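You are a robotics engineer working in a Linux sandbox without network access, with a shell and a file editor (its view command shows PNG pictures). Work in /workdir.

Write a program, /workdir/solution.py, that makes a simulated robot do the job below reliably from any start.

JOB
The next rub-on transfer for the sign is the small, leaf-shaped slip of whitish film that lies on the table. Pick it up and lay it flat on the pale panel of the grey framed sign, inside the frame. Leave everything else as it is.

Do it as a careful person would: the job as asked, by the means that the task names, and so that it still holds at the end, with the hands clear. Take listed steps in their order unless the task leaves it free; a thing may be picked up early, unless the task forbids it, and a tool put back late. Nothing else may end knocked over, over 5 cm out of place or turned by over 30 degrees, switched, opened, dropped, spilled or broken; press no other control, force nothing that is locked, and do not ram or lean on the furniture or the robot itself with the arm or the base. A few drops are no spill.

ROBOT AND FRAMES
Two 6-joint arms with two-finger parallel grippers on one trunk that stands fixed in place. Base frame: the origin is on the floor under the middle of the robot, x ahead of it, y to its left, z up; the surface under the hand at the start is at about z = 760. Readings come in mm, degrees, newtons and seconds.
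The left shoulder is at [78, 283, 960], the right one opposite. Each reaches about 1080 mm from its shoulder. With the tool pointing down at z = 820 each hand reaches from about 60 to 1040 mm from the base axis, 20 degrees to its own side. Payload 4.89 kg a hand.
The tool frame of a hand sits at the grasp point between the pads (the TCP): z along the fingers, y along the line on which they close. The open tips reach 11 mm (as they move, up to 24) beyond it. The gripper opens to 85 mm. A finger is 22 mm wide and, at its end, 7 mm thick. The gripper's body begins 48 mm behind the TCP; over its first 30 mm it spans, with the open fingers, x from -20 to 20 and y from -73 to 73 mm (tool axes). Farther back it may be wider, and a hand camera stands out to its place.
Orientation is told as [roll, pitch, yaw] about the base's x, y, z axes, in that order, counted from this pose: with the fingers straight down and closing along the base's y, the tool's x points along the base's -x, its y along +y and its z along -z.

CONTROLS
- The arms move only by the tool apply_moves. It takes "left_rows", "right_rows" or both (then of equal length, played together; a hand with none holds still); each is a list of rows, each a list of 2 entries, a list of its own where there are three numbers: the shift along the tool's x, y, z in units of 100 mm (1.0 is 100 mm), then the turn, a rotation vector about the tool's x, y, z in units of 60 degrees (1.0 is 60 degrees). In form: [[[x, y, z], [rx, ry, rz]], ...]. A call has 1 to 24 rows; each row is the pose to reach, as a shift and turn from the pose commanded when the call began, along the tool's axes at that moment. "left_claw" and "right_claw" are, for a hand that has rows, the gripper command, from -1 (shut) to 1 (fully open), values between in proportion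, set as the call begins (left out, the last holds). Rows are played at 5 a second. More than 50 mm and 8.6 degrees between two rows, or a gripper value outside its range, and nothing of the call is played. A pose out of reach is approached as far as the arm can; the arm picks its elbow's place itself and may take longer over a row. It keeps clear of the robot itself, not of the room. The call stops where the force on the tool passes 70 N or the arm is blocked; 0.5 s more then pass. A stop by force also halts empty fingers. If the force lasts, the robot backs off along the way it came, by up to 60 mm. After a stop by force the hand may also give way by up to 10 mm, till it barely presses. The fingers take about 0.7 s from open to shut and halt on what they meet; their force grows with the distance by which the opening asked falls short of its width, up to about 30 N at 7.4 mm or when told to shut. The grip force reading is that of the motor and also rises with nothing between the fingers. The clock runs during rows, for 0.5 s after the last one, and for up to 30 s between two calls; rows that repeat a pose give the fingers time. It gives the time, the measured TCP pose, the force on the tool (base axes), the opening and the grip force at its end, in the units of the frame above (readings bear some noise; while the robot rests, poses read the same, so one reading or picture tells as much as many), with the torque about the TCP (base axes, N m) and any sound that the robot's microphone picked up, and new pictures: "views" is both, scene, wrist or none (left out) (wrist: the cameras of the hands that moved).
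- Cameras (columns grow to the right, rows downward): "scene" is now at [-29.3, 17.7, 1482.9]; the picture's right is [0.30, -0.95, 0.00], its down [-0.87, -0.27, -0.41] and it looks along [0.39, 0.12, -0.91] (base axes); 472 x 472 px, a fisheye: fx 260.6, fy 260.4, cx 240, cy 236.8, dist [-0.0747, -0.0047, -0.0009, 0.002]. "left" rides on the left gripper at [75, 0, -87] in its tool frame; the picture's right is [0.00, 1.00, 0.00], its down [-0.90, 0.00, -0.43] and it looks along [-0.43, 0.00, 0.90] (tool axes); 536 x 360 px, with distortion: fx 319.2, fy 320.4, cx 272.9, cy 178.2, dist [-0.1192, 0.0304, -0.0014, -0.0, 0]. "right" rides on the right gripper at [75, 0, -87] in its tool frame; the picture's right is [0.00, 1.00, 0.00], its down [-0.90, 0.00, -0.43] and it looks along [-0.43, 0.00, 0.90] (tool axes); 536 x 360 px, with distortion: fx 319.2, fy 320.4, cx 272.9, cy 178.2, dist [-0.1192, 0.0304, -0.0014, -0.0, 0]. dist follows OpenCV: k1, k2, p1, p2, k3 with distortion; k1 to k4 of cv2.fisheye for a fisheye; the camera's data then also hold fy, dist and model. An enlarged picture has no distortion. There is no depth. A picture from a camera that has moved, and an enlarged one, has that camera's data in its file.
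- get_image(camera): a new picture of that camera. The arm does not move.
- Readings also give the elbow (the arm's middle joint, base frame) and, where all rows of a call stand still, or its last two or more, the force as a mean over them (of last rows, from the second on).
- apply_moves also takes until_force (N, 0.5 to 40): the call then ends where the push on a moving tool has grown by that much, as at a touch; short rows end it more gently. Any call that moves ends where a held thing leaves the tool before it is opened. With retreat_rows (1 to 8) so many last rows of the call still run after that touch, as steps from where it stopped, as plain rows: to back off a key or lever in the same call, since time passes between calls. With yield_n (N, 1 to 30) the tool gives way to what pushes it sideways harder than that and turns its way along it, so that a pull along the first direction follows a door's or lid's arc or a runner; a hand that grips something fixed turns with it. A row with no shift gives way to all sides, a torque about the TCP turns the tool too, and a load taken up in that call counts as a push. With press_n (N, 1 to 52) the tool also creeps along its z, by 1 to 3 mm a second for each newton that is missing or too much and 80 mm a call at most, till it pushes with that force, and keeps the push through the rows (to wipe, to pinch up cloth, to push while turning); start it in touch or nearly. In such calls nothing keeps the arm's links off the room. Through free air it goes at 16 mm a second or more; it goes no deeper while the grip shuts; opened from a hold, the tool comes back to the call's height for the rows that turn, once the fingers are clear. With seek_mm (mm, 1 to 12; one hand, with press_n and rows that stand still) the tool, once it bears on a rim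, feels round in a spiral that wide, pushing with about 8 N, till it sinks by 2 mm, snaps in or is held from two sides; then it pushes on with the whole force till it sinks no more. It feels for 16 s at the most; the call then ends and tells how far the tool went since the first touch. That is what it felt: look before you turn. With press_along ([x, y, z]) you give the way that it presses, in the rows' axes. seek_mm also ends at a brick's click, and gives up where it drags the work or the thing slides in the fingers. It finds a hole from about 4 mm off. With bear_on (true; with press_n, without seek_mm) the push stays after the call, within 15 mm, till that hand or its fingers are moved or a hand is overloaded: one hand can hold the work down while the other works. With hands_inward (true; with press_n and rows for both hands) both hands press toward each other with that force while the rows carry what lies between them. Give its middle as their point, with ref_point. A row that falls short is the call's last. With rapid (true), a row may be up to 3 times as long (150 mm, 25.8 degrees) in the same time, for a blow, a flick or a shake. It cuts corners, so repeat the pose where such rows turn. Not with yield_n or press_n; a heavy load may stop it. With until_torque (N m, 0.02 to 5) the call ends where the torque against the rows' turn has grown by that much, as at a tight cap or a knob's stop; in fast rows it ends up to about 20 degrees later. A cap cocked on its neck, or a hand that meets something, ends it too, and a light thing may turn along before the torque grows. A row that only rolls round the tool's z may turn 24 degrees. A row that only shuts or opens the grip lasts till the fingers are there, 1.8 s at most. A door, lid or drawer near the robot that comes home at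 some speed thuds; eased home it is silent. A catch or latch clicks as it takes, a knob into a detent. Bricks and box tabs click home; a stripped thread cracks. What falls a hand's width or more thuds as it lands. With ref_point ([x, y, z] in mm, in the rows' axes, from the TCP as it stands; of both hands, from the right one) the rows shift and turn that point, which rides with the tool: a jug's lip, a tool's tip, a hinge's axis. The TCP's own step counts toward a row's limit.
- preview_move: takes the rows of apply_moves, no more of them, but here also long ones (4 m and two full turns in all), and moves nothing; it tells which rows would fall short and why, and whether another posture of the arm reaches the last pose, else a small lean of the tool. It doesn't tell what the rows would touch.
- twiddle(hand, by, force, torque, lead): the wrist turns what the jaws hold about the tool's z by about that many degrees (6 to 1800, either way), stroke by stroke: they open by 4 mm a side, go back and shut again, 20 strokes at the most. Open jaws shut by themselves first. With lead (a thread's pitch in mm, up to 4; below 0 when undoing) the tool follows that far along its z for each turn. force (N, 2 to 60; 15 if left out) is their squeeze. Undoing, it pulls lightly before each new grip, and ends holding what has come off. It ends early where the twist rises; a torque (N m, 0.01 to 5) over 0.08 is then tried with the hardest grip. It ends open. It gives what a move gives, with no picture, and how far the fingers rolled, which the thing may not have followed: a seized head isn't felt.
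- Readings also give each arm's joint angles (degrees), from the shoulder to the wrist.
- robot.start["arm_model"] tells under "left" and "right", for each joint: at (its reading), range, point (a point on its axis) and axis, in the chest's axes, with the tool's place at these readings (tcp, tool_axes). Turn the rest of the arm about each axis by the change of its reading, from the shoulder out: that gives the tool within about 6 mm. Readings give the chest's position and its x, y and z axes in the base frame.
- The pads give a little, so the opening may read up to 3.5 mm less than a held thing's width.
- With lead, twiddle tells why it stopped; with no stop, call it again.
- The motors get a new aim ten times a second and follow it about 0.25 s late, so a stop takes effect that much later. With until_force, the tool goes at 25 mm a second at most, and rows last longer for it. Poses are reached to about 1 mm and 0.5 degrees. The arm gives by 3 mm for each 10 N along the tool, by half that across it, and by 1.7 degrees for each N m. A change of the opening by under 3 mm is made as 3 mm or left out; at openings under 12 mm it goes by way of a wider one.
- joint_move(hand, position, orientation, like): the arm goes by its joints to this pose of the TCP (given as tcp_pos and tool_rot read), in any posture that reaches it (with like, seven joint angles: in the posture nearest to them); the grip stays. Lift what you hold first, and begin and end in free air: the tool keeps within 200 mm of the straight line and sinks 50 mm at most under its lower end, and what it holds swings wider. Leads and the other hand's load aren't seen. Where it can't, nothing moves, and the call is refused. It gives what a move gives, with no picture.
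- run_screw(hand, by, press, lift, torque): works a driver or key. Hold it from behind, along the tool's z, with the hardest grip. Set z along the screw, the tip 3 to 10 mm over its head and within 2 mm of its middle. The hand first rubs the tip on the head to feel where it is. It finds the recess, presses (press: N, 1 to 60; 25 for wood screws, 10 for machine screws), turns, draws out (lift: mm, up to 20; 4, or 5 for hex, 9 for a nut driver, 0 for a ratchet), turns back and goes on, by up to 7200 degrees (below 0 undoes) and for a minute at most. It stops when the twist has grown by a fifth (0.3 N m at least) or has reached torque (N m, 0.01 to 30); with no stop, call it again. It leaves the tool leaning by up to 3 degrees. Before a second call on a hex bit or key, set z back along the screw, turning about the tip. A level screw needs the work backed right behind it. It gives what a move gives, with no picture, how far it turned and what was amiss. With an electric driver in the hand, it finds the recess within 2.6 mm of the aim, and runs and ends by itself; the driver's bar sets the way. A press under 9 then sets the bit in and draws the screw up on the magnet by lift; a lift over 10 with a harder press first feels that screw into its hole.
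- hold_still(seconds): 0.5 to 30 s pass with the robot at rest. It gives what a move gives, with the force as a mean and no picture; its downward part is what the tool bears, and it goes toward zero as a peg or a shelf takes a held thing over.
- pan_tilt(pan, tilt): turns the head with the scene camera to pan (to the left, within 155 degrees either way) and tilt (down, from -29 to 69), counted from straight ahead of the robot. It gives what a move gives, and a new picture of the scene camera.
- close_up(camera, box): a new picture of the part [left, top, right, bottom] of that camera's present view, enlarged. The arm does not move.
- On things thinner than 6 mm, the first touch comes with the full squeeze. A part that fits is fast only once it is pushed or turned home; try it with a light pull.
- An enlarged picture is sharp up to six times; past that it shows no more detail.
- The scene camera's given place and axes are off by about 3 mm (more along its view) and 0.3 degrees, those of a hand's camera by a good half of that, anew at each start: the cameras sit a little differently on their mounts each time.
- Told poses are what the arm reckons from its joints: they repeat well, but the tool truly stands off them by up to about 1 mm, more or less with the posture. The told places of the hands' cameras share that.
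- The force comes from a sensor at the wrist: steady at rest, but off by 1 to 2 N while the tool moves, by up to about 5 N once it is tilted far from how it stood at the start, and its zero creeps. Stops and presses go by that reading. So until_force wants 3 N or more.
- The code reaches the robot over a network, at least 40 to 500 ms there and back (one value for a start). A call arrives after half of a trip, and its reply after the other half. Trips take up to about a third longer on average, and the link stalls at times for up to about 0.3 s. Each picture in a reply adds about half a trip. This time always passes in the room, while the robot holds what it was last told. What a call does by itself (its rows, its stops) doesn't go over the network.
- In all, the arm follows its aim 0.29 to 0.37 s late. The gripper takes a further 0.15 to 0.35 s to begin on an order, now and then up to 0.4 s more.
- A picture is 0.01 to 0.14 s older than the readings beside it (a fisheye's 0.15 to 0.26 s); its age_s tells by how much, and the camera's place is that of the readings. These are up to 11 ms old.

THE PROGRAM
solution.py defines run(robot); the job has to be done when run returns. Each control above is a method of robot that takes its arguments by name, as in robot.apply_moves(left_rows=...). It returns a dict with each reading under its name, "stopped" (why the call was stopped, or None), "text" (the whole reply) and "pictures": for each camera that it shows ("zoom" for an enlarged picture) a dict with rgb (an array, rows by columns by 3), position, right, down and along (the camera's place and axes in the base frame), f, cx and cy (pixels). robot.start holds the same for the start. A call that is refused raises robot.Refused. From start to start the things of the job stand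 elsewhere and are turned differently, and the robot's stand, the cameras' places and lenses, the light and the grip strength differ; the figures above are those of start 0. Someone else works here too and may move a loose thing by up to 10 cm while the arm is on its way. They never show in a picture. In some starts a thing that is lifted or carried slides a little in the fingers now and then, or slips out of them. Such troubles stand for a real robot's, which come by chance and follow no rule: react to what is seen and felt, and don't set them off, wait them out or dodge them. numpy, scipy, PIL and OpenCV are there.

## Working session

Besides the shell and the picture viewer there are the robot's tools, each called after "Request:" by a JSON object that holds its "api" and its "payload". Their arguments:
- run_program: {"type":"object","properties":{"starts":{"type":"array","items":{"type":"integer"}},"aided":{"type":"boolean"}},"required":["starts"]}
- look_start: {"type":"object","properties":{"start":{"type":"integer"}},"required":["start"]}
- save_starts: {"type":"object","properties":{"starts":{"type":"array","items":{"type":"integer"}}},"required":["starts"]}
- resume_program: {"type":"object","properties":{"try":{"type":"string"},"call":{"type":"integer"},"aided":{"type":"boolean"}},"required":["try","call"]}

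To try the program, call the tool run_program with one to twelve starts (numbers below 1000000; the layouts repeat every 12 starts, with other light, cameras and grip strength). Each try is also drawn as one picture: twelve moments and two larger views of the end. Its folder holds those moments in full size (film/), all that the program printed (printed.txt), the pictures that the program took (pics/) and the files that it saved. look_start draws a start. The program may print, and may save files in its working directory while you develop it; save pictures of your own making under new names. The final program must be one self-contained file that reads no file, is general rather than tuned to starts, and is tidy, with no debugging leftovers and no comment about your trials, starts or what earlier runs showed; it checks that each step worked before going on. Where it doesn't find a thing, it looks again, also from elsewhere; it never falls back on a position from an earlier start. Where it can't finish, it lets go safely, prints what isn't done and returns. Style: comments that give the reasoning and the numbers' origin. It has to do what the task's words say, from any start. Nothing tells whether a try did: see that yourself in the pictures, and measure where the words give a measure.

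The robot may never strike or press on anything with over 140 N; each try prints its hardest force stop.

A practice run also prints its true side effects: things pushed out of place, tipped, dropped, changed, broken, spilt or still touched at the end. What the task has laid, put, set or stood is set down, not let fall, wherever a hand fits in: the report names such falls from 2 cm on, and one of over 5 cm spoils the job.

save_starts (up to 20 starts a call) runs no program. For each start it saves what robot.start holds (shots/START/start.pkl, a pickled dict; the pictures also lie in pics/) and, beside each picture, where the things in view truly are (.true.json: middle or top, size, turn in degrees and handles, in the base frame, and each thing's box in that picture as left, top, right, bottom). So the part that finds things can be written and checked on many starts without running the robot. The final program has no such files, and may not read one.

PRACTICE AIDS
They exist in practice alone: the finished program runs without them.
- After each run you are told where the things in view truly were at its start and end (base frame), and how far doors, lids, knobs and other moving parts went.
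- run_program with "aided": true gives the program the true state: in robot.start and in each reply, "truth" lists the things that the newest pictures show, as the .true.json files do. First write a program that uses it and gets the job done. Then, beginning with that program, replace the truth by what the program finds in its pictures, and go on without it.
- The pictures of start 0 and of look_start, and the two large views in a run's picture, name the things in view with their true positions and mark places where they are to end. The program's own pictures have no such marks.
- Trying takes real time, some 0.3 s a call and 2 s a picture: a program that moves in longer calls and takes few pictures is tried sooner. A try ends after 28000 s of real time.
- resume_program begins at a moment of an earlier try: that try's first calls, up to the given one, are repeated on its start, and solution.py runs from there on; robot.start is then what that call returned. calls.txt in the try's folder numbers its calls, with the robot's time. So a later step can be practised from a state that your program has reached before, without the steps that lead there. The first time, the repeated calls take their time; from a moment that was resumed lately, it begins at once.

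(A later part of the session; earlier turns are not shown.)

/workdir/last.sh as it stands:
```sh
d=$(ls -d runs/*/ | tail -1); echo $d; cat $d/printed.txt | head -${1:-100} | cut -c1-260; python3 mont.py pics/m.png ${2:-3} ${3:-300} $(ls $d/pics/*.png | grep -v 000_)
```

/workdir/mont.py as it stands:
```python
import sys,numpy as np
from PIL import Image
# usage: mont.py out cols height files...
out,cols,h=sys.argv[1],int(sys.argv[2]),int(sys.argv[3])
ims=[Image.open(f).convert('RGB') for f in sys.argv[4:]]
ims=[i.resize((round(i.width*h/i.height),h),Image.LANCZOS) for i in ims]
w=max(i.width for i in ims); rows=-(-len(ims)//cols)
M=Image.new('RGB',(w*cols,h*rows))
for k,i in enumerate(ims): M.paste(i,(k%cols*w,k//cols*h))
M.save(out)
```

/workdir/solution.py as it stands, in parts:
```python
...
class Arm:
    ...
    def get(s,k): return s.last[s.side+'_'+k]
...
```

Request:
{"api": "resume_program", "payload": {"try": "013_start0", "call": 13, "aided": true}}

```text
start 0: the program ran to its end; ended at 77 s after 12 calls; force stops 0; side effects: none; picture: runs/015_start0/film.png
truly, at the start (base frame, mm): olive sprig transfer middle [800.0, -100.0, 760.0], its own corners [[800.0, -87.0, 760.0], [764.0, -116.0, 760.0], [833.0, -102.0, 760.0], [838.0, -83.0, 760.0]], 100% lying open; sign panel top [1019.0, -75.0, 767.0], turned -94.0 degrees; burnisher middle [675.0, -303.0, 765.0], turned -90.0 degrees; bare wood plaque middle [910.0, 370.0, 766.0], turned -87.0 degrees; old wood plaque middle [900.0, 565.0, 766.0], turned -94.0 degrees; white backing board middle [933.0, 168.0, 761.0], turned -77.0 degrees; paint brush middle [1015.0, 370.0, 767.0], turned 88.0 degrees; hot glue gun middle [920.0, -505.0, 775.0], turned -90.0 degrees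; silicone glue mat middle [925.0, -520.0, 761.0], turned -88.0 degrees; printout middle [1001.0, 204.0, 763.0], its own corners [[941.0, 279.0, 763.0], [944.0, 127.0, 763.0], [1060.0, 129.0, 763.0], [1057.0, 281.0, 761.0]], 100% lying open
truly, at the end (base frame, mm): olive sprig transfer middle [1013.0, -73.0, 767.0], its own corners [[1011.0, -59.0, 767.0], [979.0, -91.0, 767.0], [1046.0, -71.0, 767.0], [1049.0, -53.0, 767.0]], 100% lying open; sign panel top [1019.0, -75.0, 767.0], turned -94.0 degrees; framed sign middle [1019.0, -75.0, 767.0], turned -94.0 degrees; metal word middle [1158.0, -179.0, 761.0], turned -114.0 degrees; white backing board middle [933.0, 168.0, 761.0], turned -77.0 degrees; printout middle [1001.0, 204.0, 763.0], its own corners [[941.0, 279.0, 763.0], [944.0, 127.0, 763.0], [1060.0, 129.0, 763.0], [1057.0, 281.0, 761.0]], 100% lying open; pencil middle [1215.0, -270.0, 764.0], turned -82.0 degrees; ruler middle [1285.0, -120.0, 761.0], turned -88.0 degrees; burnisher middle [675.0, -303.0, 765.0], turned -90.0 degrees; small bowl middle [1270.0, 100.0, 783.0], turned -90.0 degrees; pencil middle [1338.0, -224.0, 849.0], turned -29.0 degrees; pen middle [1341.0, -255.0, 835.0], turned 29.0 degrees; lid middle [1365.0, 0.0, 854.0], turned -90.0 degrees; lid middle [1110.0, 300.0, 839.0], turned -100.0 degrees; bead jar middle [1365.0, 0.0, 809.0], turned -90.0 degrees; chalk paint pot middle [1110.0, 300.0, 801.0], turned -100.0 degrees
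in [511.9, 5.4, 767.4] [0.4, -1.0, 1.6] 24.8 [37, 65, 0, 118, 254, 106, 96] ([[519, 5, 760], [551, 37, 760], [586, 25, 760], [589, 44, 760]], 760.0, 1.0) 
shut [511.9, 5.4, 767.5] [0.7, -1.1, 1.6] 1.3 [37, 65, 0, 118, 254, 106, 96] ([[520, 5, 765], [551, 37, 760], [586, 25, 760], [589, 44, 760]], 765.0, 1.0) 
lift [507.4, 6.1, 792.2] [0.5, -0.9, 1.5] 1.3 [38, 61, 0, 120, 253, 107, 96] ([[515, 5, 790], [545, 37, 776], [576, 24, 762], [580, 42, 760]], 790.0, 1.0) 
lift [545.4, 6.9, 840.1] [0.3, -0.9, 1.1] 1.3 [33, 40, 0, 122, 214, 100, 98] ([[552, 6, 835], [573, 34, 807], [598, 19, 785], [597, 36, 777]], 835.0, 0.79) 
over [1016.3, -75.5, 840.4] [0.2, -1.1, 1.1] 1.3 [10, 72, 0, 45, 169, 82, 84] ([[1023, -76, 836], [1044, -48, 808], [1069, -63, 785], [1068, -46, 777]], 836.0, 0.77) 
down [991.1, -84.1, 815.8] [0.5, -0.5, 1.4] 1.3 [10, 70, 0, 54, 175, 82, 84] ([[998, -85, 811], [1022, -55, 787], [1053, -68, 772], [1055, -50, 767]], 811.0, 0.95) 
down [977.5, -89.2, 793.6] [0.3, -1.1, 1.5] 1.3 [10, 70, 0, 57, 179, 82, 84] ([[984, -90, 789], [1012, -59, 771], [1046, -71, 767], [1049, -53, 767]], 789.0, 1.0) 
open [977.4, -89.2, 793.5] [0.4, -0.9, 1.5] 13.2 [10, 70, 0, 57, 179, 82, 84] ([[983, -90, 782], [1011, -59, 767], [1046, -71, 767], [1049, -53, 767]], 782.0, 1.0) 
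back [957.1, -97.4, 795.9] [0.3, -0.9, 0.9] 13.2 [10, 67, 0, 64, 182, 82, 84] ([[979, -91, 767], [1011, -59, 767], [1046, -71, 767], [1049, -53, 767]], 767.0, 1.0) 
back [944.5, -101.1, 873.6] [0.1, -0.8, 0.4] 13.2 [10, 59, 0, 68, 179, 82, 84] ([[979, -91, 767], [1011, -59, 767], [1046, -71, 767], [1049, -53, 767]], 767.0, 1.0)
```

```bash
cd /workdir; bash last.sh 0 3 260
```

```text
runs/015_start0/
```

View /workdir/pics/m.png

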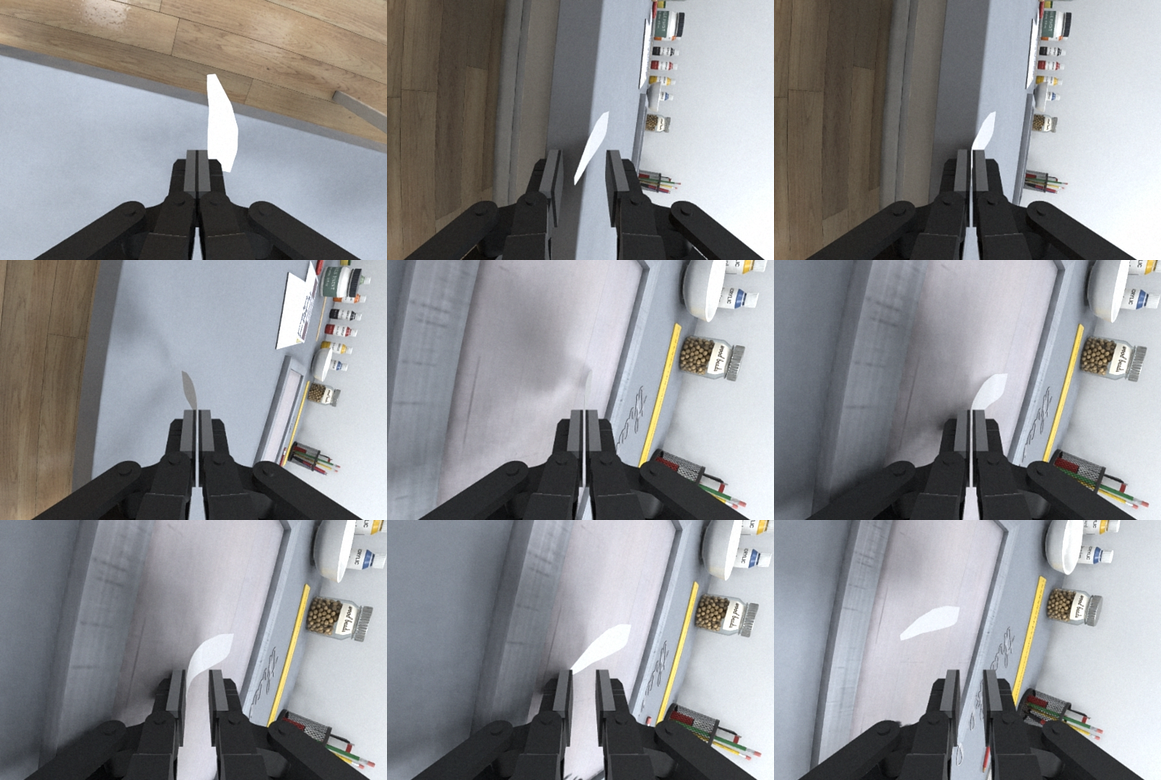

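```bash
cd /workdir; mkdir -p src
cat > src/a_base.py <<'E'
"""Lay the leaf-shaped transfer flat on the panel of the framed sign.

No finger gets under film that lies flat, and a grip across its edges would
buckle it. So it is picked up as one picks up a stamp: slid to the table's edge
until its point stands over, and pinched there by its two faces. The hand on the
sign's side does the work; the other one only lends its camera.

Lengths are in mm and angles in degrees, in the base frame. A heading is an angle
about z, counted from straight ahead.
"""
from collections import namedtuple

import cv2
import numpy as np
from scipy.spatial.transform import Rotation

# The things, by their measured sizes.
TABLE_Z = 760.0                  # as told; the fingertips feel the exact height
SLIP_LENGTH, SLIP_WIDTH, SLIP_AREA = 80.0, 23.0, 1325.0
FRAME_SIZE, FRAME_HEIGHT = np.array([305.0, 195.0]), 14.0
PANEL_SIZE, PANEL_HEIGHT = np.array([257.0, 147.0]), 7.0

# The robot, from its description.
TIP = 24.0                       # shut fingertips beyond the TCP
FINGER_WIDTH, FINGER_THICKNESS = 22.0, 7.0
ROW_SHIFT, ROW_TURN, MAX_ROWS = 40.0, 8.0, 24    # under the limits of 50 mm and 8.6 degrees
UPRIGHT_REACH = 920.0            # from the arm's first axis, fingers straight down on the table

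UP = np.array([0.0, 0.0, 1.0])

# heading runs from the slip's narrow point to its blunt end.
Slip = namedtuple("Slip", "centre heading outline length area")
# heading runs along the sign's long side.
Sign = namedtuple("Sign", "centre heading")
# The table's near edge: a point on it, and the heading square to it into the table.
Edge = namedtuple("Edge", "point heading")


class Unfinished(Exception):
    """The job cannot be taken further; the message says why."""


# ---------------------------------------------------------------- geometry

def unit(heading):
    angle = np.radians(heading)
    return np.stack([np.cos(angle), np.sin(angle)], axis=-1)


def heading_of(vector):
    return np.degrees(np.arctan2(vector[1], vector[0]))


def wrap(angle, period=360.0):
    return (angle + period / 2) % period - period / 2


def at_height(xy, z):
    return np.array([xy[0], xy[1], z])


def local(points, origin, heading):
    """Coordinates along a heading and to the left of it."""
    return (points - origin) @ np.column_stack([unit(heading), unit(heading + 90)])


def inside_table(points, edge):
    return (points - edge.point) @ unit(edge.heading)


def upright(yaw, lean=0.0):
    """Tool axes with the fingers down, leaning towards the heading yaw, the camera behind."""
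    turn = Rotation.from_euler("yz", [-lean, yaw], degrees=True)
    return turn.as_matrix() @ np.diag([-1.0, 1.0, -1.0])


# ---------------------------------------------------------------- pictures

def project(picture, points):
    """Pixel columns and rows of base-frame points; far outside if they are not in front."""
    rel = np.asarray(points, float) - picture["position"]
    x, y, z = (rel @ np.asarray(picture[axis]) for axis in ("right", "down", "along"))
    radius = np.hypot(x, y) + 1e-9
    angle = np.arctan2(radius, z)
    k = picture.get("dist", np.zeros(5))
    if picture.get("model") == "fisheye":
        gain = angle * (1 + sum(k[i] * angle ** (2 * i + 2) for i in range(4))) / radius
        u, v = x * gain, y * gain
    else:
        x, y = x / np.maximum(z, 1.0), y / np.maximum(z, 1.0)
        r2 = x * x + y * y
        gain = 1 + k[0] * r2 + k[1] * r2 ** 2 + k[4] * r2 ** 3
        u = x * gain + 2 * k[2] * x * y + k[3] * (r2 + 2 * x * x)
        v = y * gain + 2 * k[3] * x * y + k[2] * (r2 + 2 * y * y)
    column = u * picture["f"] + picture["cx"]
    row = v * picture.get("fy", picture["f"]) + picture["cy"]
    return np.where(z > 1.0, column, -1e4), np.where(z > 1.0, row, -1e4)


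class PlanView:
    """A picture redrawn from straight above, as if all it shows lay at height z.

    It covers a square of side 2 * half round centre at step mm a pixel. Columns run
    along the base's x and rows along its y. The picture is used down to last_row.
    """

    def __init__(self, picture, z, centre, half, step, last_row=np.inf):
        self.origin, self.step = np.asarray(centre, float) - half, step
        ticks = np.arange(0, 2 * half, step)
        x, y = np.meshgrid(self.origin[0] + ticks, self.origin[1] + ticks)
        column, row = project(picture, np.dstack([x, y, np.full_like(x, z)]))
        height, width = picture["rgb"].shape[:2]
        self.seen = ((column >= 0) & (column <= width - 1)
                     & (row >= 0) & (row <= min(height - 1, last_row)))
        self.rgb = cv2.remap(np.asarray(picture["rgb"], np.float32), column.astype(np.float32),
                             row.astype(np.float32), cv2.INTER_LINEAR,
                             borderMode=cv2.BORDER_REPLICATE)

    def to_base(self, pixels):
        return self.origin + np.asarray(pixels, float) * self.step

    def to_pixels(self, points):
        return np.round((points - self.origin) / self.step).astype(np.int32)

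    def well_seen(self, margin):
        """The seen part without a rim of margin mm."""
        size = 2 * int(np.ceil(margin / self.step)) + 1
        return cv2.erode(self.seen.astype(np.uint8), np.ones((size, size)), borderValue=0) > 0

    def shades(self, blur):
        """Log brightness and log red-to-blue: their differences ignore exposure and cast."""
        log = np.log(cv2.GaussianBlur(self.rgb, (0, 0), blur / self.step) + 5.0)
        return log.mean(axis=2), log[..., 0] - log[..., 2]


E
cat > src/c_hand.py <<'E'
# ---------------------------------------------------------------- one arm

class Hand:
    """Moves one tool to poses given in the base frame."""

    def __init__(self, robot, side):
        self.robot, self.side, self.reply = robot, side, robot.start
        self.inward = 1 if side == "right" else -1       # sign of y towards the other arm
        self.base = np.array(robot.start["arm_model"][side]["point"][0][:2])
        self.adopt_measured_pose()

    def read(self, name):
        return np.array(self.reply[f"{self.side}_{name}"], float)

    def adopt_measured_pose(self):
        self.pos = self.read("tcp_pos")
        turn = Rotation.from_euler("xyz", self.read("tool_rot"), degrees=True)
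        self.axes = turn.as_matrix() @ upright(0)

    def rows(self, poses):
        """Poses as the robot wants them: from the commanded pose, in 100 mm and 60 degrees."""
        return {f"{self.side}_rows": [
            [(self.axes.T @ (pos - self.pos) / 100).tolist(),
             (Rotation.from_matrix(self.axes.T @ axes).as_rotvec(degrees=True) / 60).tolist()]
            for pos, axes in poses]}

    def can_reach(self, poses):
        return "fall short" not in self.robot.preview_move(**self.rows(poses))["text"]

    def follow(self, poses, opening=None, **options):
        """Play poses at five a second. Tells whether the last one was reached."""
        if opening is not None:
            options[f"{self.side}_claw"] = 2 * opening / 85.0 - 1
        for first in range(0, len(poses), MAX_ROWS):
            part = poses[first:first + MAX_ROWS]
            self.reply = self.robot.apply_moves(**self.rows(part), **options)
            self.pos, self.axes = part[-1]
            # Poses are reached to 1 mm, and a light press bends the arm by 2 mm more.
            if self.reply["stopped"] or np.linalg.norm(self.read("tcp_pos") - self.pos) > 6:
                self.adopt_measured_pose()
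                return False
        return True

    def move(self, pos, axes=None, speed=5 * ROW_SHIFT, **options):
        """Go straight to a pose, at up to speed mm a second."""
        turn = Rotation.from_matrix(self.axes.T @ (self.axes if axes is None else axes))
        count = int(max(np.linalg.norm(pos - self.pos) / (speed / 5),
                        np.degrees(turn.magnitude()) / ROW_TURN)) + 1
        return self.follow([(self.pos + (pos - self.pos) * share,
                             self.axes @ Rotation.from_rotvec(turn.as_rotvec() * share).as_matrix())
                            for share in np.arange(1, count + 1) / count], **options)

    def grip(self, opening):
        """Stand still while the fingers move (0.7 s and their delay); gives the opening."""
        self.follow([(self.pos, self.axes)] * 5, opening=opening)
        return float(self.read("opening"))

    def picture(self):
        return self.robot.get_image(camera=self.side)["pictures"][self.side]

    def beak(self, tip, heading, dip):
        """The pose with one finger above the other and the shut fingertips at tip.

        The fingers point along heading, dip degrees below level. The camera stands
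        out on the inward side, away from the forearm.
        """
        z = at_height(unit(heading) * np.cos(np.radians(dip)), -np.sin(np.radians(dip)))
        x = at_height(unit(heading + 90 * self.inward), 0)
        return tip - TIP * z, np.column_stack([x, np.cross(z, x), z])

    def rise(self, z):
        if self.pos[2] < z - 1:
            self.move(at_height(self.pos, z))

    def park(self):
        """High up in front of its own shoulder, out of the head's view of the table."""
        self.rise(TABLE_Z + 120)
        self.move(at_height(self.base + [500, -60 * self.inward], TABLE_Z + 290), upright(0))


E
cat > e13.py <<'E'
def zoom(robot, camera, picture, points):
    c,r=project(picture,points); h,w=picture['rgb'].shape[:2]
    box=[int(max(c.min(),0)),int(max(r.min(),0)),int(min(c.max(),w)),int(min(r.max(),h))]
    z=robot.close_up(camera=camera,box=box)['pictures']['zoom']
    return z
def run(robot):
    T={t['name']:t for t in robot.start['truth']}
    R,L=Hand(robot,'right'),Hand(robot,'left')
    R.park(); L.park()
    p=robot.pan_tilt(pan=0,tilt=44)['pictures']['scene']
    zoom(robot,'scene',p,[[x,y,760] for x in (400,1300) for y in (-450,450)])
    g=np.array(T['sign panel']['top'][:2]); c=np.array(T['olive sprig transfer']['centre'][:2])
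    R.move(at_height(c+[0,10],960),upright(90),opening=0,views='wrist')
    R.move(at_height([c[0]-260+35,30],880),upright(90),views='wrist')
    print(L.move(at_height(g-300*unit(-70),1030),upright(-70,36),views='wrist'))
E
cat src/a_base.py src/c_hand.py e13.py > solution.py
```

```text
(no output)
```

Request:
{"api": "run_program", "payload": {"starts": [1,3,4,6,7,8], "aided": true}}

```text
start 1: the program ran to its end; ended at 17 s after 7 calls; force stops 0; side effects: none; picture: runs/016_start1/film.png
truly, at the start (base frame, mm): olive sprig transfer middle [800.0, -100.0, 760.0], its own corners [[800.0, -87.0, 760.0], [764.0, -116.0, 760.0], [833.0, -102.0, 760.0], [838.0, -83.0, 760.0]], 100% lying open; sign panel top [983.0, -238.0, 767.0], turned 7.0 degrees; burnisher middle [675.0, -303.0, 765.0], turned -90.0 degrees; white backing board middle [933.0, 168.0, 761.0], turned -77.0 degrees
truly, at the end (base frame, mm): olive sprig transfer middle [800.0, -100.0, 760.0], its own corners [[800.0, -87.0, 760.0], [764.0, -116.0, 760.0], [833.0, -102.0, 760.0], [838.0, -83.0, 760.0]], 100% lying open; sign panel top [983.0, -238.0, 767.0], turned 7.0 degrees; white backing board middle [933.0, 168.0, 761.0], turned -77.0 degrees; printout middle [1001.0, 204.0, 763.0], its own corners [[941.0, 279.0, 763.0], [944.0, 127.0, 763.0], [1060.0, 129.0, 763.0], [1057.0, 281.0, 761.0]], 100% lying open; burnisher middle [675.0, -303.0, 765.0], turned -90.0 degrees; lid middle [1110.0, 300.0, 839.0], turned -100.0 degrees; framed sign middle [983.0, -238.0, 768.0], turned 7.0 degrees; chalk paint pot middle [1110.0, 300.0, 801.0], turned -100.0 degrees; bare wood plaque middle [910.0, 370.0, 766.0], turned -87.0 degrees; paint brush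 middle [1015.0, 370.0, 767.0], turned 88.0 degrees; metal word middle [1158.0, -179.0, 761.0], turned -114.0 degrees
truly, parts that move: glue gun switch slides from 0 (shut) to 8 (open) mm: 0 at the start, 0 to 0 on the way, 0 at the end; loaded glue stick slides from 0 (shut) to 50 (open) mm: 0 at the start, 0 to 0 on the way, 0 at the end
True

start 3: the program ran to its end; ended at 18 s after 7 calls; force stops 0; side effects: none; picture: runs/016_start3/film.png
truly, at the start (base frame, mm): olive sprig transfer middle [750.0, -100.0, 760.0], its own corners [[750.0, -87.0, 760.0], [714.0, -116.0, 760.0], [783.0, -102.0, 760.0], [788.0, -83.0, 760.0]], 100% lying open; sign panel top [975.0, -181.0, 767.0], turned -109.0 degrees; burnisher middle [625.0, -303.0, 765.0], turned -90.0 degrees; bare wood plaque middle [860.0, 370.0, 766.0], turned -87.0 degrees; white backing board middle [883.0, 168.0, 761.0], turned -77.0 degrees; printout middle [951.0, 204.0, 763.0], its own corners [[891.0, 279.0, 763.0], [894.0, 127.0, 763.0], [1010.0, 129.0, 763.0], [1007.0, 281.0, 761.0]], 100% lying open; paint brush middle [965.0, 370.0, 767.0], turned 88.0 degrees; lid middle [1060.0, 300.0, 839.0], turned -100.0 degrees; old wood plaque middle [850.0, 565.0, 766.0], turned -94.0 degrees; chalk paint pot middle [1060.0, 300.0, 801.0], turned -100.0 degrees; brush rinsing jar middle [1080.0, 420.0, 812.0], turned -90.0 degrees
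truly, at the end (base frame, mm): olive sprig transfer middle [750.0, -100.0, 760.0], its own corners [[750.0, -87.0, 760.0], [714.0, -116.0, 760.0], [783.0, -102.0, 760.0], [788.0, -83.0, 760.0]], 100% lying open; sign panel top [975.0, -181.0, 767.0], turned -109.0 degrees; white backing board middle [883.0, 168.0, 761.0], turned -77.0 degrees; printout middle [951.0, 204.0, 763.0], its own corners [[891.0, 279.0, 763.0], [894.0, 127.0, 763.0], [1010.0, 129.0, 763.0], [1007.0, 281.0, 761.0]], 100% lying open; lid middle [1060.0, 300.0, 839.0], turned -100.0 degrees; chalk paint pot middle [1060.0, 300.0, 801.0], turned -100.0 degrees; burnisher middle [625.0, -303.0, 765.0], turned -90.0 degrees; bare wood plaque middle [860.0, 370.0, 766.0], turned -87.0 degrees; paint brush middle [965.0, 370.0, 767.0], turned 88.0 degrees; framed sign middle [975.0, -181.0, 768.0], turned -109.0 degrees; craft stick middle [1165.0, 235.0, 761.0], turned -78.0 degrees; small bowl middle [1220.0, 100.0, 783.0], turned -90.0 degrees; brush rinsing jar middle [1080.0, 420.0, 812.0], turned -90.0 degrees
truly, parts that move: glue gun switch slides from 0 (shut) to 8 (open) mm: 0 at the start, 0 to 0 on the way, 0 at the end; loaded glue stick slides from 0 (shut) to 50 (open) mm: 0 at the start, 0 to 0 on the way, 0 at the end; glue gun trigger slides from 0 (shut) to 12 (open) mm: -0 at the start, -0 to -0 on the way, -0 at the end
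True

start 4: the program ran to its end; ended at 15 s after 7 calls; force stops 0; side effects: none; picture: runs/016_start4/film.png
truly, at the start (base frame, mm): olive sprig transfer middle [800.0, -100.0, 760.0], its own corners [[800.0, -87.0, 760.0], [764.0, -116.0, 760.0], [833.0, -102.0, 760.0], [838.0, -83.0, 760.0]], 100% lying open; sign panel top [1018.0, -47.0, 767.0], turned -179.0 degrees; burnisher middle [675.0, -303.0, 765.0], turned -90.0 degrees; bare wood plaque middle [910.0, 370.0, 766.0], turned -87.0 degrees; white backing board middle [933.0, 168.0, 761.0], turned -77.0 degrees; printout middle [1001.0, 204.0, 763.0], its own corners [[941.0, 279.0, 763.0], [944.0, 127.0, 763.0], [1060.0, 129.0, 763.0], [1057.0, 281.0, 761.0]], 100% lying open; paint brush middle [1015.0, 370.0, 767.0], turned 88.0 degrees; old wood plaque middle [900.0, 565.0, 766.0], turned -94.0 degrees; lid middle [1110.0, 300.0, 839.0], turned -100.0 degrees; glue gun switch middle [885.0, -540.0, 792.0], slid to 0.0 (shut 0.0, open 8.0); chalk paint pot middle [1110.0, 300.0, 801.0], turned -100.0 degrees; hot glue gun middle [920.0, -505.0, 775.0], turned -90.0 degrees; silicone glue mat middle [925.0, -520.0, 761.0], turned -88.0 degrees; loaded glue stick middle [885.0, -573.0, 776.0], slid to 0.0 (shut 0.0, open 50.0); brush rinsing jar middle [1130.0, 420.0, 812.0], turned -90.0 degrees
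truly, at the end (base frame, mm): olive sprig transfer middle [800.0, -100.0, 760.0], its own corners [[800.0, -87.0, 760.0], [764.0, -116.0, 760.0], [833.0, -102.0, 760.0], [838.0, -83.0, 760.0]], 100% lying open; sign panel top [1018.0, -47.0, 767.0], turned -179.0 degrees; white backing board middle [933.0, 168.0, 761.0], turned -77.0 degrees; lid middle [1110.0, 300.0, 839.0], turned -100.0 degrees; printout middle [1001.0, 204.0, 763.0], its own corners [[941.0, 279.0, 763.0], [944.0, 127.0, 763.0], [1060.0, 129.0, 763.0], [1057.0, 281.0, 761.0]], 100% lying open; bare wood plaque middle [910.0, 370.0, 766.0], turned -87.0 degrees; chalk paint pot middle [1110.0, 300.0, 801.0], turned -100.0 degrees; paint brush middle [1015.0, 370.0, 767.0], turned 88.0 degrees; brush rinsing jar middle [1130.0, 420.0, 812.0], turned -90.0 degrees; burnisher middle [675.0, -303.0, 765.0], turned -90.0 degrees; framed sign middle [1018.0, -47.0, 768.0], turned -179.0 degrees; craft stick middle [1215.0, 235.0, 761.0], turned -78.0 degrees; old wood plaque middle [900.0, 565.0, 766.0], turned -94.0 degrees
truly, parts that move: glue gun switch slides from 0 (shut) to 8 (open) mm: 0 at the start, 0 to 0 on the way, 0 at the end; loaded glue stick slides from 0 (shut) to 50 (open) mm: 0 at the start, 0 to 0 on the way, 0 at the end
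True

start 6: the program ran to its end; ended at 17 s after 7 calls; force stops 0; side effects: none; picture: runs/016_start6/film.png
truly, at the start (base frame, mm): olive sprig transfer middle [800.0, -50.0, 760.0], its own corners [[800.0, -37.0, 760.0], [764.0, -66.0, 760.0], [833.0, -52.0, 760.0], [838.0, -33.0, 760.0]], 100% lying open; sign panel top [1009.0, -138.0, 767.0], turned 114.0 degrees; burnisher middle [675.0, -253.0, 765.0], turned -90.0 degrees; white backing board middle [933.0, 218.0, 761.0], turned -77.0 degrees; bare wood plaque middle [910.0, 420.0, 766.0], turned -87.0 degrees; hot glue gun middle [920.0, -455.0, 775.0], turned -90.0 degrees
truly, at the end (base frame, mm): olive sprig transfer middle [800.0, -50.0, 760.0], its own corners [[800.0, -37.0, 760.0], [764.0, -66.0, 760.0], [833.0, -52.0, 760.0], [838.0, -33.0, 760.0]], 100% lying open; sign panel top [1009.0, -138.0, 767.0], turned 114.0 degrees; white backing board middle [933.0, 218.0, 761.0], turned -77.0 degrees; printout middle [1001.0, 254.0, 763.0], its own corners [[941.0, 329.0, 763.0], [944.0, 177.0, 763.0], [1060.0, 179.0, 763.0], [1057.0, 331.0, 761.0]], 100% lying open; burnisher middle [675.0, -253.0, 765.0], turned -90.0 degrees; lid middle [1110.0, 350.0, 839.0], turned -100.0 degrees; chalk paint pot middle [1110.0, 350.0, 801.0], turned -100.0 degrees; bare wood plaque middle [910.0, 420.0, 766.0], turned -87.0 degrees; framed sign middle [1009.0, -138.0, 768.0], turned 114.0 degrees; paint brush middle [1015.0, 420.0, 767.0], turned 88.0 degrees; craft stick middle [1215.0, 285.0, 761.0], turned -78.0 degrees; small bowl middle [1270.0, 150.0, 783.0], turned -90.0 degrees
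truly, parts that move: loaded glue stick slides from 0 (shut) to 50 (open) mm: 0 at the start, 0 to 0 on the way, 0 at the end; glue gun switch slides from 0 (shut) to 8 (open) mm: 0 at the start, 0 to 0 on the way, 0 at the end
True

start 7: the program ran to its end; ended at 15 s after 7 calls; force stops 0; side effects: none; picture: runs/016_start7/film.png
truly, at the start (base frame, mm): olive sprig transfer middle [750.0, -50.0, 760.0], its own corners [[750.0, -37.0, 760.0], [714.0, -66.0, 760.0], [783.0, -52.0, 760.0], [788.0, -33.0, 760.0]], 100% lying open; sign panel top [1009.0, -121.0, 767.0], turned 90.0 degrees; burnisher middle [625.0, -253.0, 765.0], turned -90.0 degrees; white backing board middle [883.0, 218.0, 761.0], turned -77.0 degrees; bare wood plaque middle [860.0, 420.0, 766.0], turned -87.0 degrees; printout middle [951.0, 254.0, 763.0], its own corners [[891.0, 329.0, 763.0], [894.0, 177.0, 763.0], [1010.0, 179.0, 763.0], [1007.0, 331.0, 761.0]], 100% lying open
truly, at the end (base frame, mm): olive sprig transfer middle [750.0, -50.0, 760.0], its own corners [[750.0, -37.0, 760.0], [714.0, -66.0, 760.0], [783.0, -52.0, 760.0], [788.0, -33.0, 760.0]], 100% lying open; sign panel top [1009.0, -121.0, 767.0], turned 90.0 degrees; white backing board middle [883.0, 218.0, 761.0], turned -77.0 degrees; printout middle [951.0, 254.0, 763.0], its own corners [[891.0, 329.0, 763.0], [894.0, 177.0, 763.0], [1010.0, 179.0, 763.0], [1007.0, 331.0, 761.0]], 100% lying open; lid middle [1060.0, 350.0, 839.0], turned -100.0 degrees; burnisher middle [625.0, -253.0, 765.0], turned -90.0 degrees; chalk paint pot middle [1060.0, 350.0, 801.0], turned -100.0 degrees; bare wood plaque middle [860.0, 420.0, 766.0], turned -87.0 degrees; paint brush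 middle [965.0, 420.0, 767.0], turned 88.0 degrees; craft stick middle [1165.0, 285.0, 761.0], turned -78.0 degrees; framed sign middle [1009.0, -121.0, 768.0], turned 90.0 degrees; small bowl middle [1220.0, 150.0, 783.0], turned -90.0 degrees; brush rinsing jar middle [1080.0, 470.0, 812.0], turned -90.0 degrees; lid middle [1305.0, 218.0, 851.0], turned -104.0 degrees; metal word middle [1108.0, -129.0, 760.0], turned -114.0 degrees; lid middle [1313.0, 160.0, 851.0], turned -95.0 degrees
truly, parts that move: glue gun switch slides from 0 (shut) to 8 (open) mm: 0 at the start, 0 to 0 on the way, 0 at the end; loaded glue stick slides from 0 (shut) to 50 (open) mm: 0 at the start, 0 to 0 on the way, 0 at the end; glue gun trigger slides from 0 (shut) to 12 (open) mm: -0 at the start, -0 to -0 on the way, -0 at the end
True

start 8: the program ran to its end; ended at 17 s after 7 calls; force stops 0; side effects: none; picture: runs/016_start8/film.png
truly, at the start (base frame, mm): olive sprig transfer middle [750.0, -150.0, 760.0], its own corners [[750.0, -137.0, 760.0], [714.0, -166.0, 760.0], [783.0, -152.0, 760.0], [788.0, -133.0, 760.0]], 100% lying open; sign panel top [964.0, -223.0, 767.0], turned -100.0 degrees; burnisher middle [625.0, -353.0, 765.0], turned -90.0 degrees; bare wood plaque middle [860.0, 320.0, 766.0], turned -87.0 degrees; white backing board middle [883.0, 118.0, 761.0], turned -77.0 degrees; framed sign middle [964.0, -223.0, 767.0], turned -100.0 degrees; glue gun switch middle [835.0, -590.0, 792.0], slid to 0.0 (shut 0.0, open 8.0); glue gun trigger middle [870.0, -558.0, 775.0], slid to -0.0 (shut 0.0, open 12.0); hot glue gun middle [870.0, -555.0, 775.0], turned -90.0 degrees; silicone glue mat middle [875.0, -570.0,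 761.0], turned -88.0 degrees; printout middle [951.0, 154.0, 763.0], its own corners [[891.0, 229.0, 763.0], [894.0, 77.0, 763.0], [1010.0, 79.0, 763.0], [1007.0, 231.0, 761.0]], 100% lying open; loaded glue stick middle [835.0, -623.0, 776.0], slid to 0.0 (shut 0.0, open 50.0)
truly, at the end (base frame, mm): olive sprig transfer middle [750.0, -150.0, 760.0], its own corners [[750.0, -137.0, 760.0], [714.0, -166.0, 760.0], [783.0, -152.0, 760.0], [788.0, -133.0, 760.0]], 100% lying open; sign panel top [964.0, -223.0, 767.0], turned -100.0 degrees; white backing board middle [883.0, 118.0, 761.0], turned -77.0 degrees; printout middle [951.0, 154.0, 763.0], its own corners [[891.0, 229.0, 763.0], [894.0, 77.0, 763.0], [1010.0, 79.0, 763.0], [1007.0, 231.0, 761.0]], 100% lying open; lid middle [1060.0, 250.0, 839.0], turned -100.0 degrees; chalk paint pot middle [1060.0, 250.0, 801.0], turned -100.0 degrees; bare wood plaque middle [860.0, 320.0, 766.0], turned -87.0 degrees; paint brush middle [965.0, 320.0, 767.0], turned 88.0 degrees; framed sign middle [964.0, -223.0, 767.0], turned -100.0 degrees; burnisher middle [625.0, -353.0, 765.0], turned -90.0 degrees; craft stick middle [1165.0, 185.0, 761.0], turned -78.0 degrees; small bowl middle [1220.0, 50.0, 783.0], turned -90.0 degrees; brush rinsing jar middle [1080.0, 370.0, 812.0], turned -90.0 degrees
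truly, parts that move: glue gun switch slides from 0 (shut) to 8 (open) mm: 0 at the start, 0 to 0 on the way, 0 at the end; glue gun trigger slides from 0 (shut) to 12 (open) mm: -0 at the start, -0 to -0 on the way, -0 at the end; loaded glue stick slides from 0 (shut) to 50 (open) mm: 0 at the start, 0 to 0 on the way, 0 at the end
True
```

```bash
cd /workdir; python3 mont.py pics/m.png 4 240 $(for d in $(ls -d runs/*/ | tail -6); do ls $d/pics/*.png | grep -v 000_ | grep -v scene; done)
```

```text
(no output)
```

View /workdir/pics/m.png

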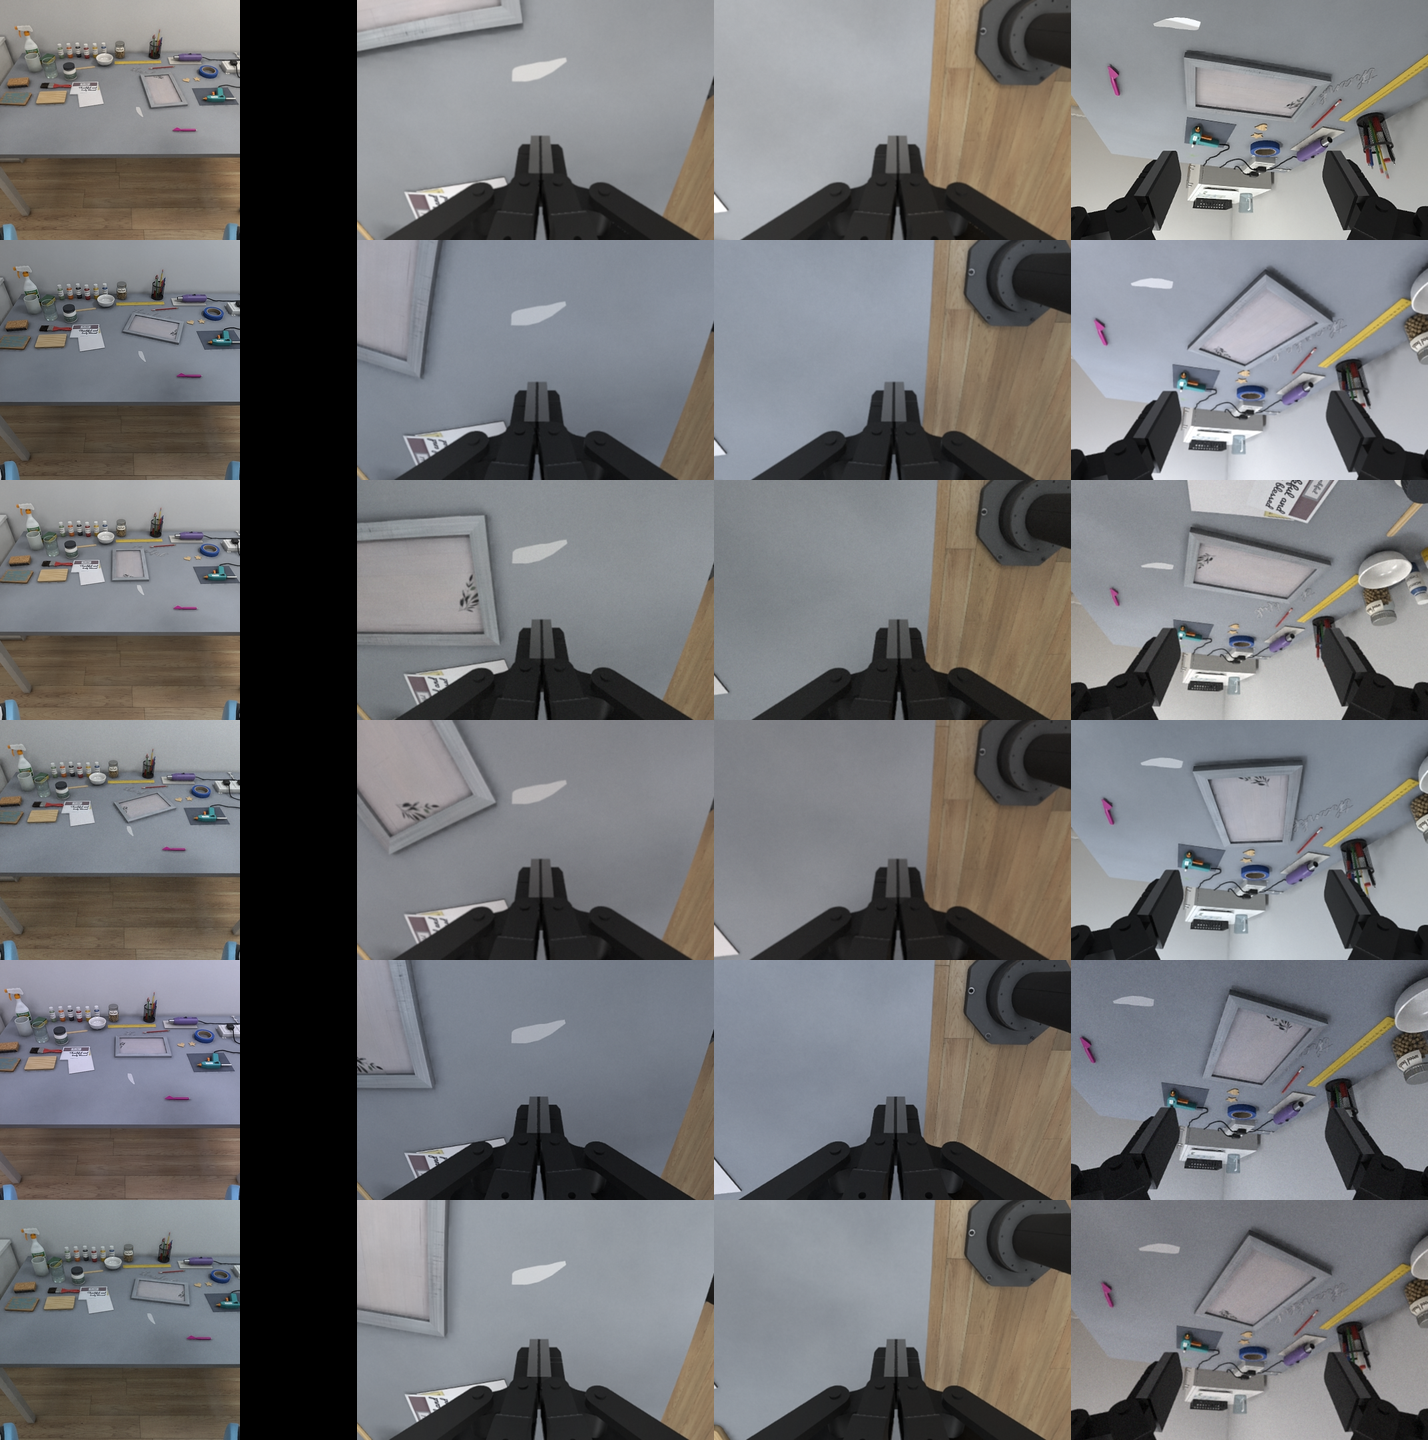

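```bash
cd /workdir; cat > src/b_vision.py <<'E'
def describe_outline(outline):
    """A Slip from its outline. The narrow point is the end farther from the centre of area."""
    middle = outline.mean(axis=0)
    m = cv2.moments((outline - middle).astype(np.float32))
    centre = middle + np.array([m["m10"], m["m01"]]) / m["m00"]
    heading = np.degrees(np.arctan2(2 * m["mu11"], m["mu20"] - m["mu02"])) / 2
    along = local(outline, centre, heading)[:, 0]
    if along.max() > -along.min():
        heading = wrap(heading + 180)
    return Slip(centre, heading, outline, np.ptp(along), m["m00"])


def find_slip(view):
    """The pale patch of the slip's size and shape with the sharpest outline, or None.

    How pale the film looks depends on the light and on shadows, so all levels of
    brightness are tried. Blue sets it off from the brown floor, red from the bluish
    table, and its lack of red from the pinkish panel.
    """
    bright, red = view.shades(blur=view.step)
    seen = view.well_seen(2 * view.step)
    best, best_sharpness = None, 2.0
    for shade in (bright - red / 2, bright + red / 2, bright - 3 * red):
        slope = np.hypot(*np.gradient(shade))
        grain = np.median(slope[seen]) + 1e-4
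        for level in np.arange(np.percentile(shade[seen], 10), shade[seen].max(), 0.01):
            mask = (shade > level).astype(np.uint8)
            for contour in cv2.findContours(mask, cv2.RETR_LIST, cv2.CHAIN_APPROX_NONE)[0]:
                # The signed area is negative round a pale patch, positive round a dark one.
                area = -cv2.contourArea(contour, oriented=True) * view.step ** 2
                if not 0.7 < area / SLIP_AREA < 1.3:
                    continue
                columns, rows = contour[:, 0].T
                sharpness = np.percentile(slope[rows, columns], 25) / grain
                if sharpness < best_sharpness or not seen[rows, columns].all():
                    continue
                slip = describe_outline(view.to_base(contour[:, 0]))
                width = np.ptp(local(slip.outline, slip.centre, slip.heading)[:, 1])
                if abs(slip.length / SLIP_LENGTH - 1) < 0.2 and abs(width / SLIP_WIDTH - 1) < 0.25:
                    best, best_sharpness = slip, sharpness
    DEBUG["slip"] = best_sharpness
    return best


def find_sign(view):
    """The panel, as a rectangle of its size that is paler and pinker than its frame.

    Returns None if there is none. The view is to be drawn at the panel's height.
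    """
    bright, red = view.shades(blur=view.step)
    warmth = red + bright / 4
    # The panel is about 0.15 warmer than its frame; wood and paint differ by far more.
    usable = view.seen & (np.abs(red - np.median(red[view.seen])) < 0.25)
    size = warmth.shape[0]
    middle = (size - 1) / 2
    half = np.round(PANEL_SIZE / 2 / view.step).astype(int)
    reach = round((FRAME_SIZE[0] - PANEL_SIZE[0]) / 4 / view.step)   # to the frame's middle

    best, best_score = None, 0.04
    for heading in np.arange(0, 180, 2.0):
        turn = cv2.getRotationMatrix2D((middle, middle), heading, 1)
        shade = cv2.blur(cv2.warpAffine(warmth, turn, (size, size)), (2 * reach - 1,) * 2)
        valid = cv2.warpAffine(usable.astype(np.float32), turn, (size, size))
        sides = []
        for axis, offset, box in ((1, half[0], (1, 2 * half[1] + 1)),
                                  (0, half[1], (2 * half[0] + 1, 1))):
            rise = np.roll(shade, -reach, axis) - np.roll(shade, reach, axis)
            rise *= np.roll(valid, -reach, axis) * np.roll(valid, reach, axis)
            for way in (1, -1):
                contrast = cv2.blur(np.clip(way * rise, -0.2, 0.2), box)
                sides.append(np.roll(contrast, way * offset, axis))
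        # The weakest side counts most, so that a lone strong border does not pass.
        score = (np.mean(sides, axis=0) + np.min(sides, axis=0)) / 2
        _, top, _, place = cv2.minMaxLoc(score)
        if top > best_score:
            pixel = cv2.invertAffineTransform(turn) @ [*place, 1]
            best, best_score = Sign(view.to_base(pixel), heading), top
    DEBUG["sign"] = best_score
    return best


def find_edge(view):
    """The straight line where the brown floor gives way to the grey table, or None."""
    _, red = view.shades(blur=1.5 * view.step)
    fall = -np.gradient(red, axis=1) * view.well_seen(6 * view.step)
    # The whole step is about 0.6, and the blur spreads it over some five pixels.
    rows = np.flatnonzero(fall.max(axis=1) > 0.04)
    if len(rows) * view.step < 40:
        return None
    points = view.to_base(np.column_stack([fall[rows].argmax(axis=1), rows]))
    on_line = max((np.abs((points - point) @ unit(heading)) < 2 * view.step
                   for heading in np.arange(-40, 40, 0.5) for point in points[::10]), key=np.sum)
    if on_line.sum() * view.step < 40:
        return None
    line = cv2.fitLine(points[on_line].astype(np.float32), cv2.DIST_L2, 0, 0.01, 0.01).ravel()
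    return Edge(line[2:].astype(float), wrap(float(heading_of(line[:2])) + 90, 180))


E
cat > dev.py <<'E'
import json,glob,time,sys
from PIL import Image
DEBUG={}
exec(open('src/a_base.py').read()); exec(open('src/b_vision.py').read())
np.set_printoptions(suppress=True,precision=1)
def load(f):
    f=f[:-4]
    p={k:(np.array(v) if isinstance(v,list) else v) for k,v in json.load(open(f+'.json')).items()}; p['rgb']=np.array(Image.open(f+'.png').convert('RGB')); return p
def true(s):
    T={}
    for f in glob.glob(f'shots/{s%12}/pics/*.true.json'):
        for t in json.load(open(f))['things']: T[t['name']]=t
    c=np.array(T['olive sprig transfer']['centre'][:2])
    return c+[6.2,1],c[0]-260,np.array(T['sign panel']['top'][:2]),T['sign panel']['yaw']
E
cat > t1.py <<'E'
from dev import *
for d in sorted(glob.glob('runs/016_*')):
    s=int(d.split('start')[1]); c,e,g,yaw=true(s)
    P=[load(f) for f in sorted(glob.glob(d+'/pics/*.png')) if '000_' not in f][1:]
    def S(v):
        r=find_slip(v); return r and f"slip {r.centre-c} {r.heading:.0f} L{r.length:.0f} A{r.area:.0f} q{DEBUG['slip']:.0f}"
    def G(v):
        r=find_sign(v); return r and f"sign {r.centre-g} {wrap(r.heading-yaw,180):.0f} q{DEBUG['sign']:.3f}"
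    def E(v):
        r=find_edge(v); return r and f"edge {r.point[0]-e:.1f} {r.heading:.1f}"
    t=time.time()
    print(s,S(PlanView(P[0],760,[850,0],480,1.5)),G(PlanView(P[0],767,[900,0],540,3)),E(PlanView(P[0],760,[550,0],300,2)),'|',S(PlanView(P[1],760,c,180,.7,200)),E(PlanView(P[2],760,[e,0],100,.5,200)),'|',G(PlanView(P[3],767,g,300,3)),S(PlanView(P[3],760,g,350,1)),round(time.time()-t,1))
E
python3 t1.py
```

```text
1 slip [-6.   3.8] 16 L79 A1378 q15 sign [-14.   10.1] -1 q0.094 edge -24.4 0.1 | slip [-2.1 -1.1] 16 L79 A1360 q34 edge -0.5 -0.1 | sign [-1.1  9.1] -1 q0.087 slip [-2.9  0.3] 16 L80 A1421 q34 1.1
3 slip [11.3 -4.9] 16 L82 A1415 q21 sign [15.  -0.1] 1 q0.077 edge -11.7 0.1 | slip [-1.4  4.6] 16 L80 A1390 q28 edge 0.0 0.0 | sign [-5.4 10.8] 1 q0.113 slip [-3.2  0.3] 16 L80 A1424 q27 0.9
4 slip [ 8.2 -0.8] 16 L80 A1410 q19 sign [5. 5.] -1 q0.083 edge -13.0 0.0 | slip [-2.9  1. ] 16 L80 A1380 q17 edge -1.2 0.2 | sign [-0.4  9. ] 1 q0.076 slip [412.6 297.9] 101 L79 A1340 q17 1.0
6 slip [1.8 3.6] 16 L79 A1381 q10 sign [-6.4  8.7] 2 q0.096 edge -17.7 -0.0 | slip [-1.4  0.5] 16 L80 A1383 q21 edge -0.0 -0.1 | sign [ 3.8 12.4] 0 q0.101 slip [-0.2  0.5] 16 L79 A1357 q26 1.1
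7 slip [-4.   0.2] 16 L80 A1396 q19 sign [-10.  10.] 0 q0.089 edge -22.0 0.0 | slip [-2.   0.8] 16 L79 A1334 q28 edge 0.1 -0.1 | sign [3. 9.] 0 q0.086 slip [-1.5  3.8] 16 L79 A1370 q13 1.1
8 slip [-1.8  0.1] 16 L78 A1367 q12 sign [ 389.  -235.4] 14 q0.089 edge -19.0 -0.2 | slip [-1.7  2.3] 16 L79 A1350 q36 edge -0.1 0.0 | sign [-7.1 10.1] 0 q0.101 slip [-1.9 -1.5] 16 L80 A1398 q12 1.1
```

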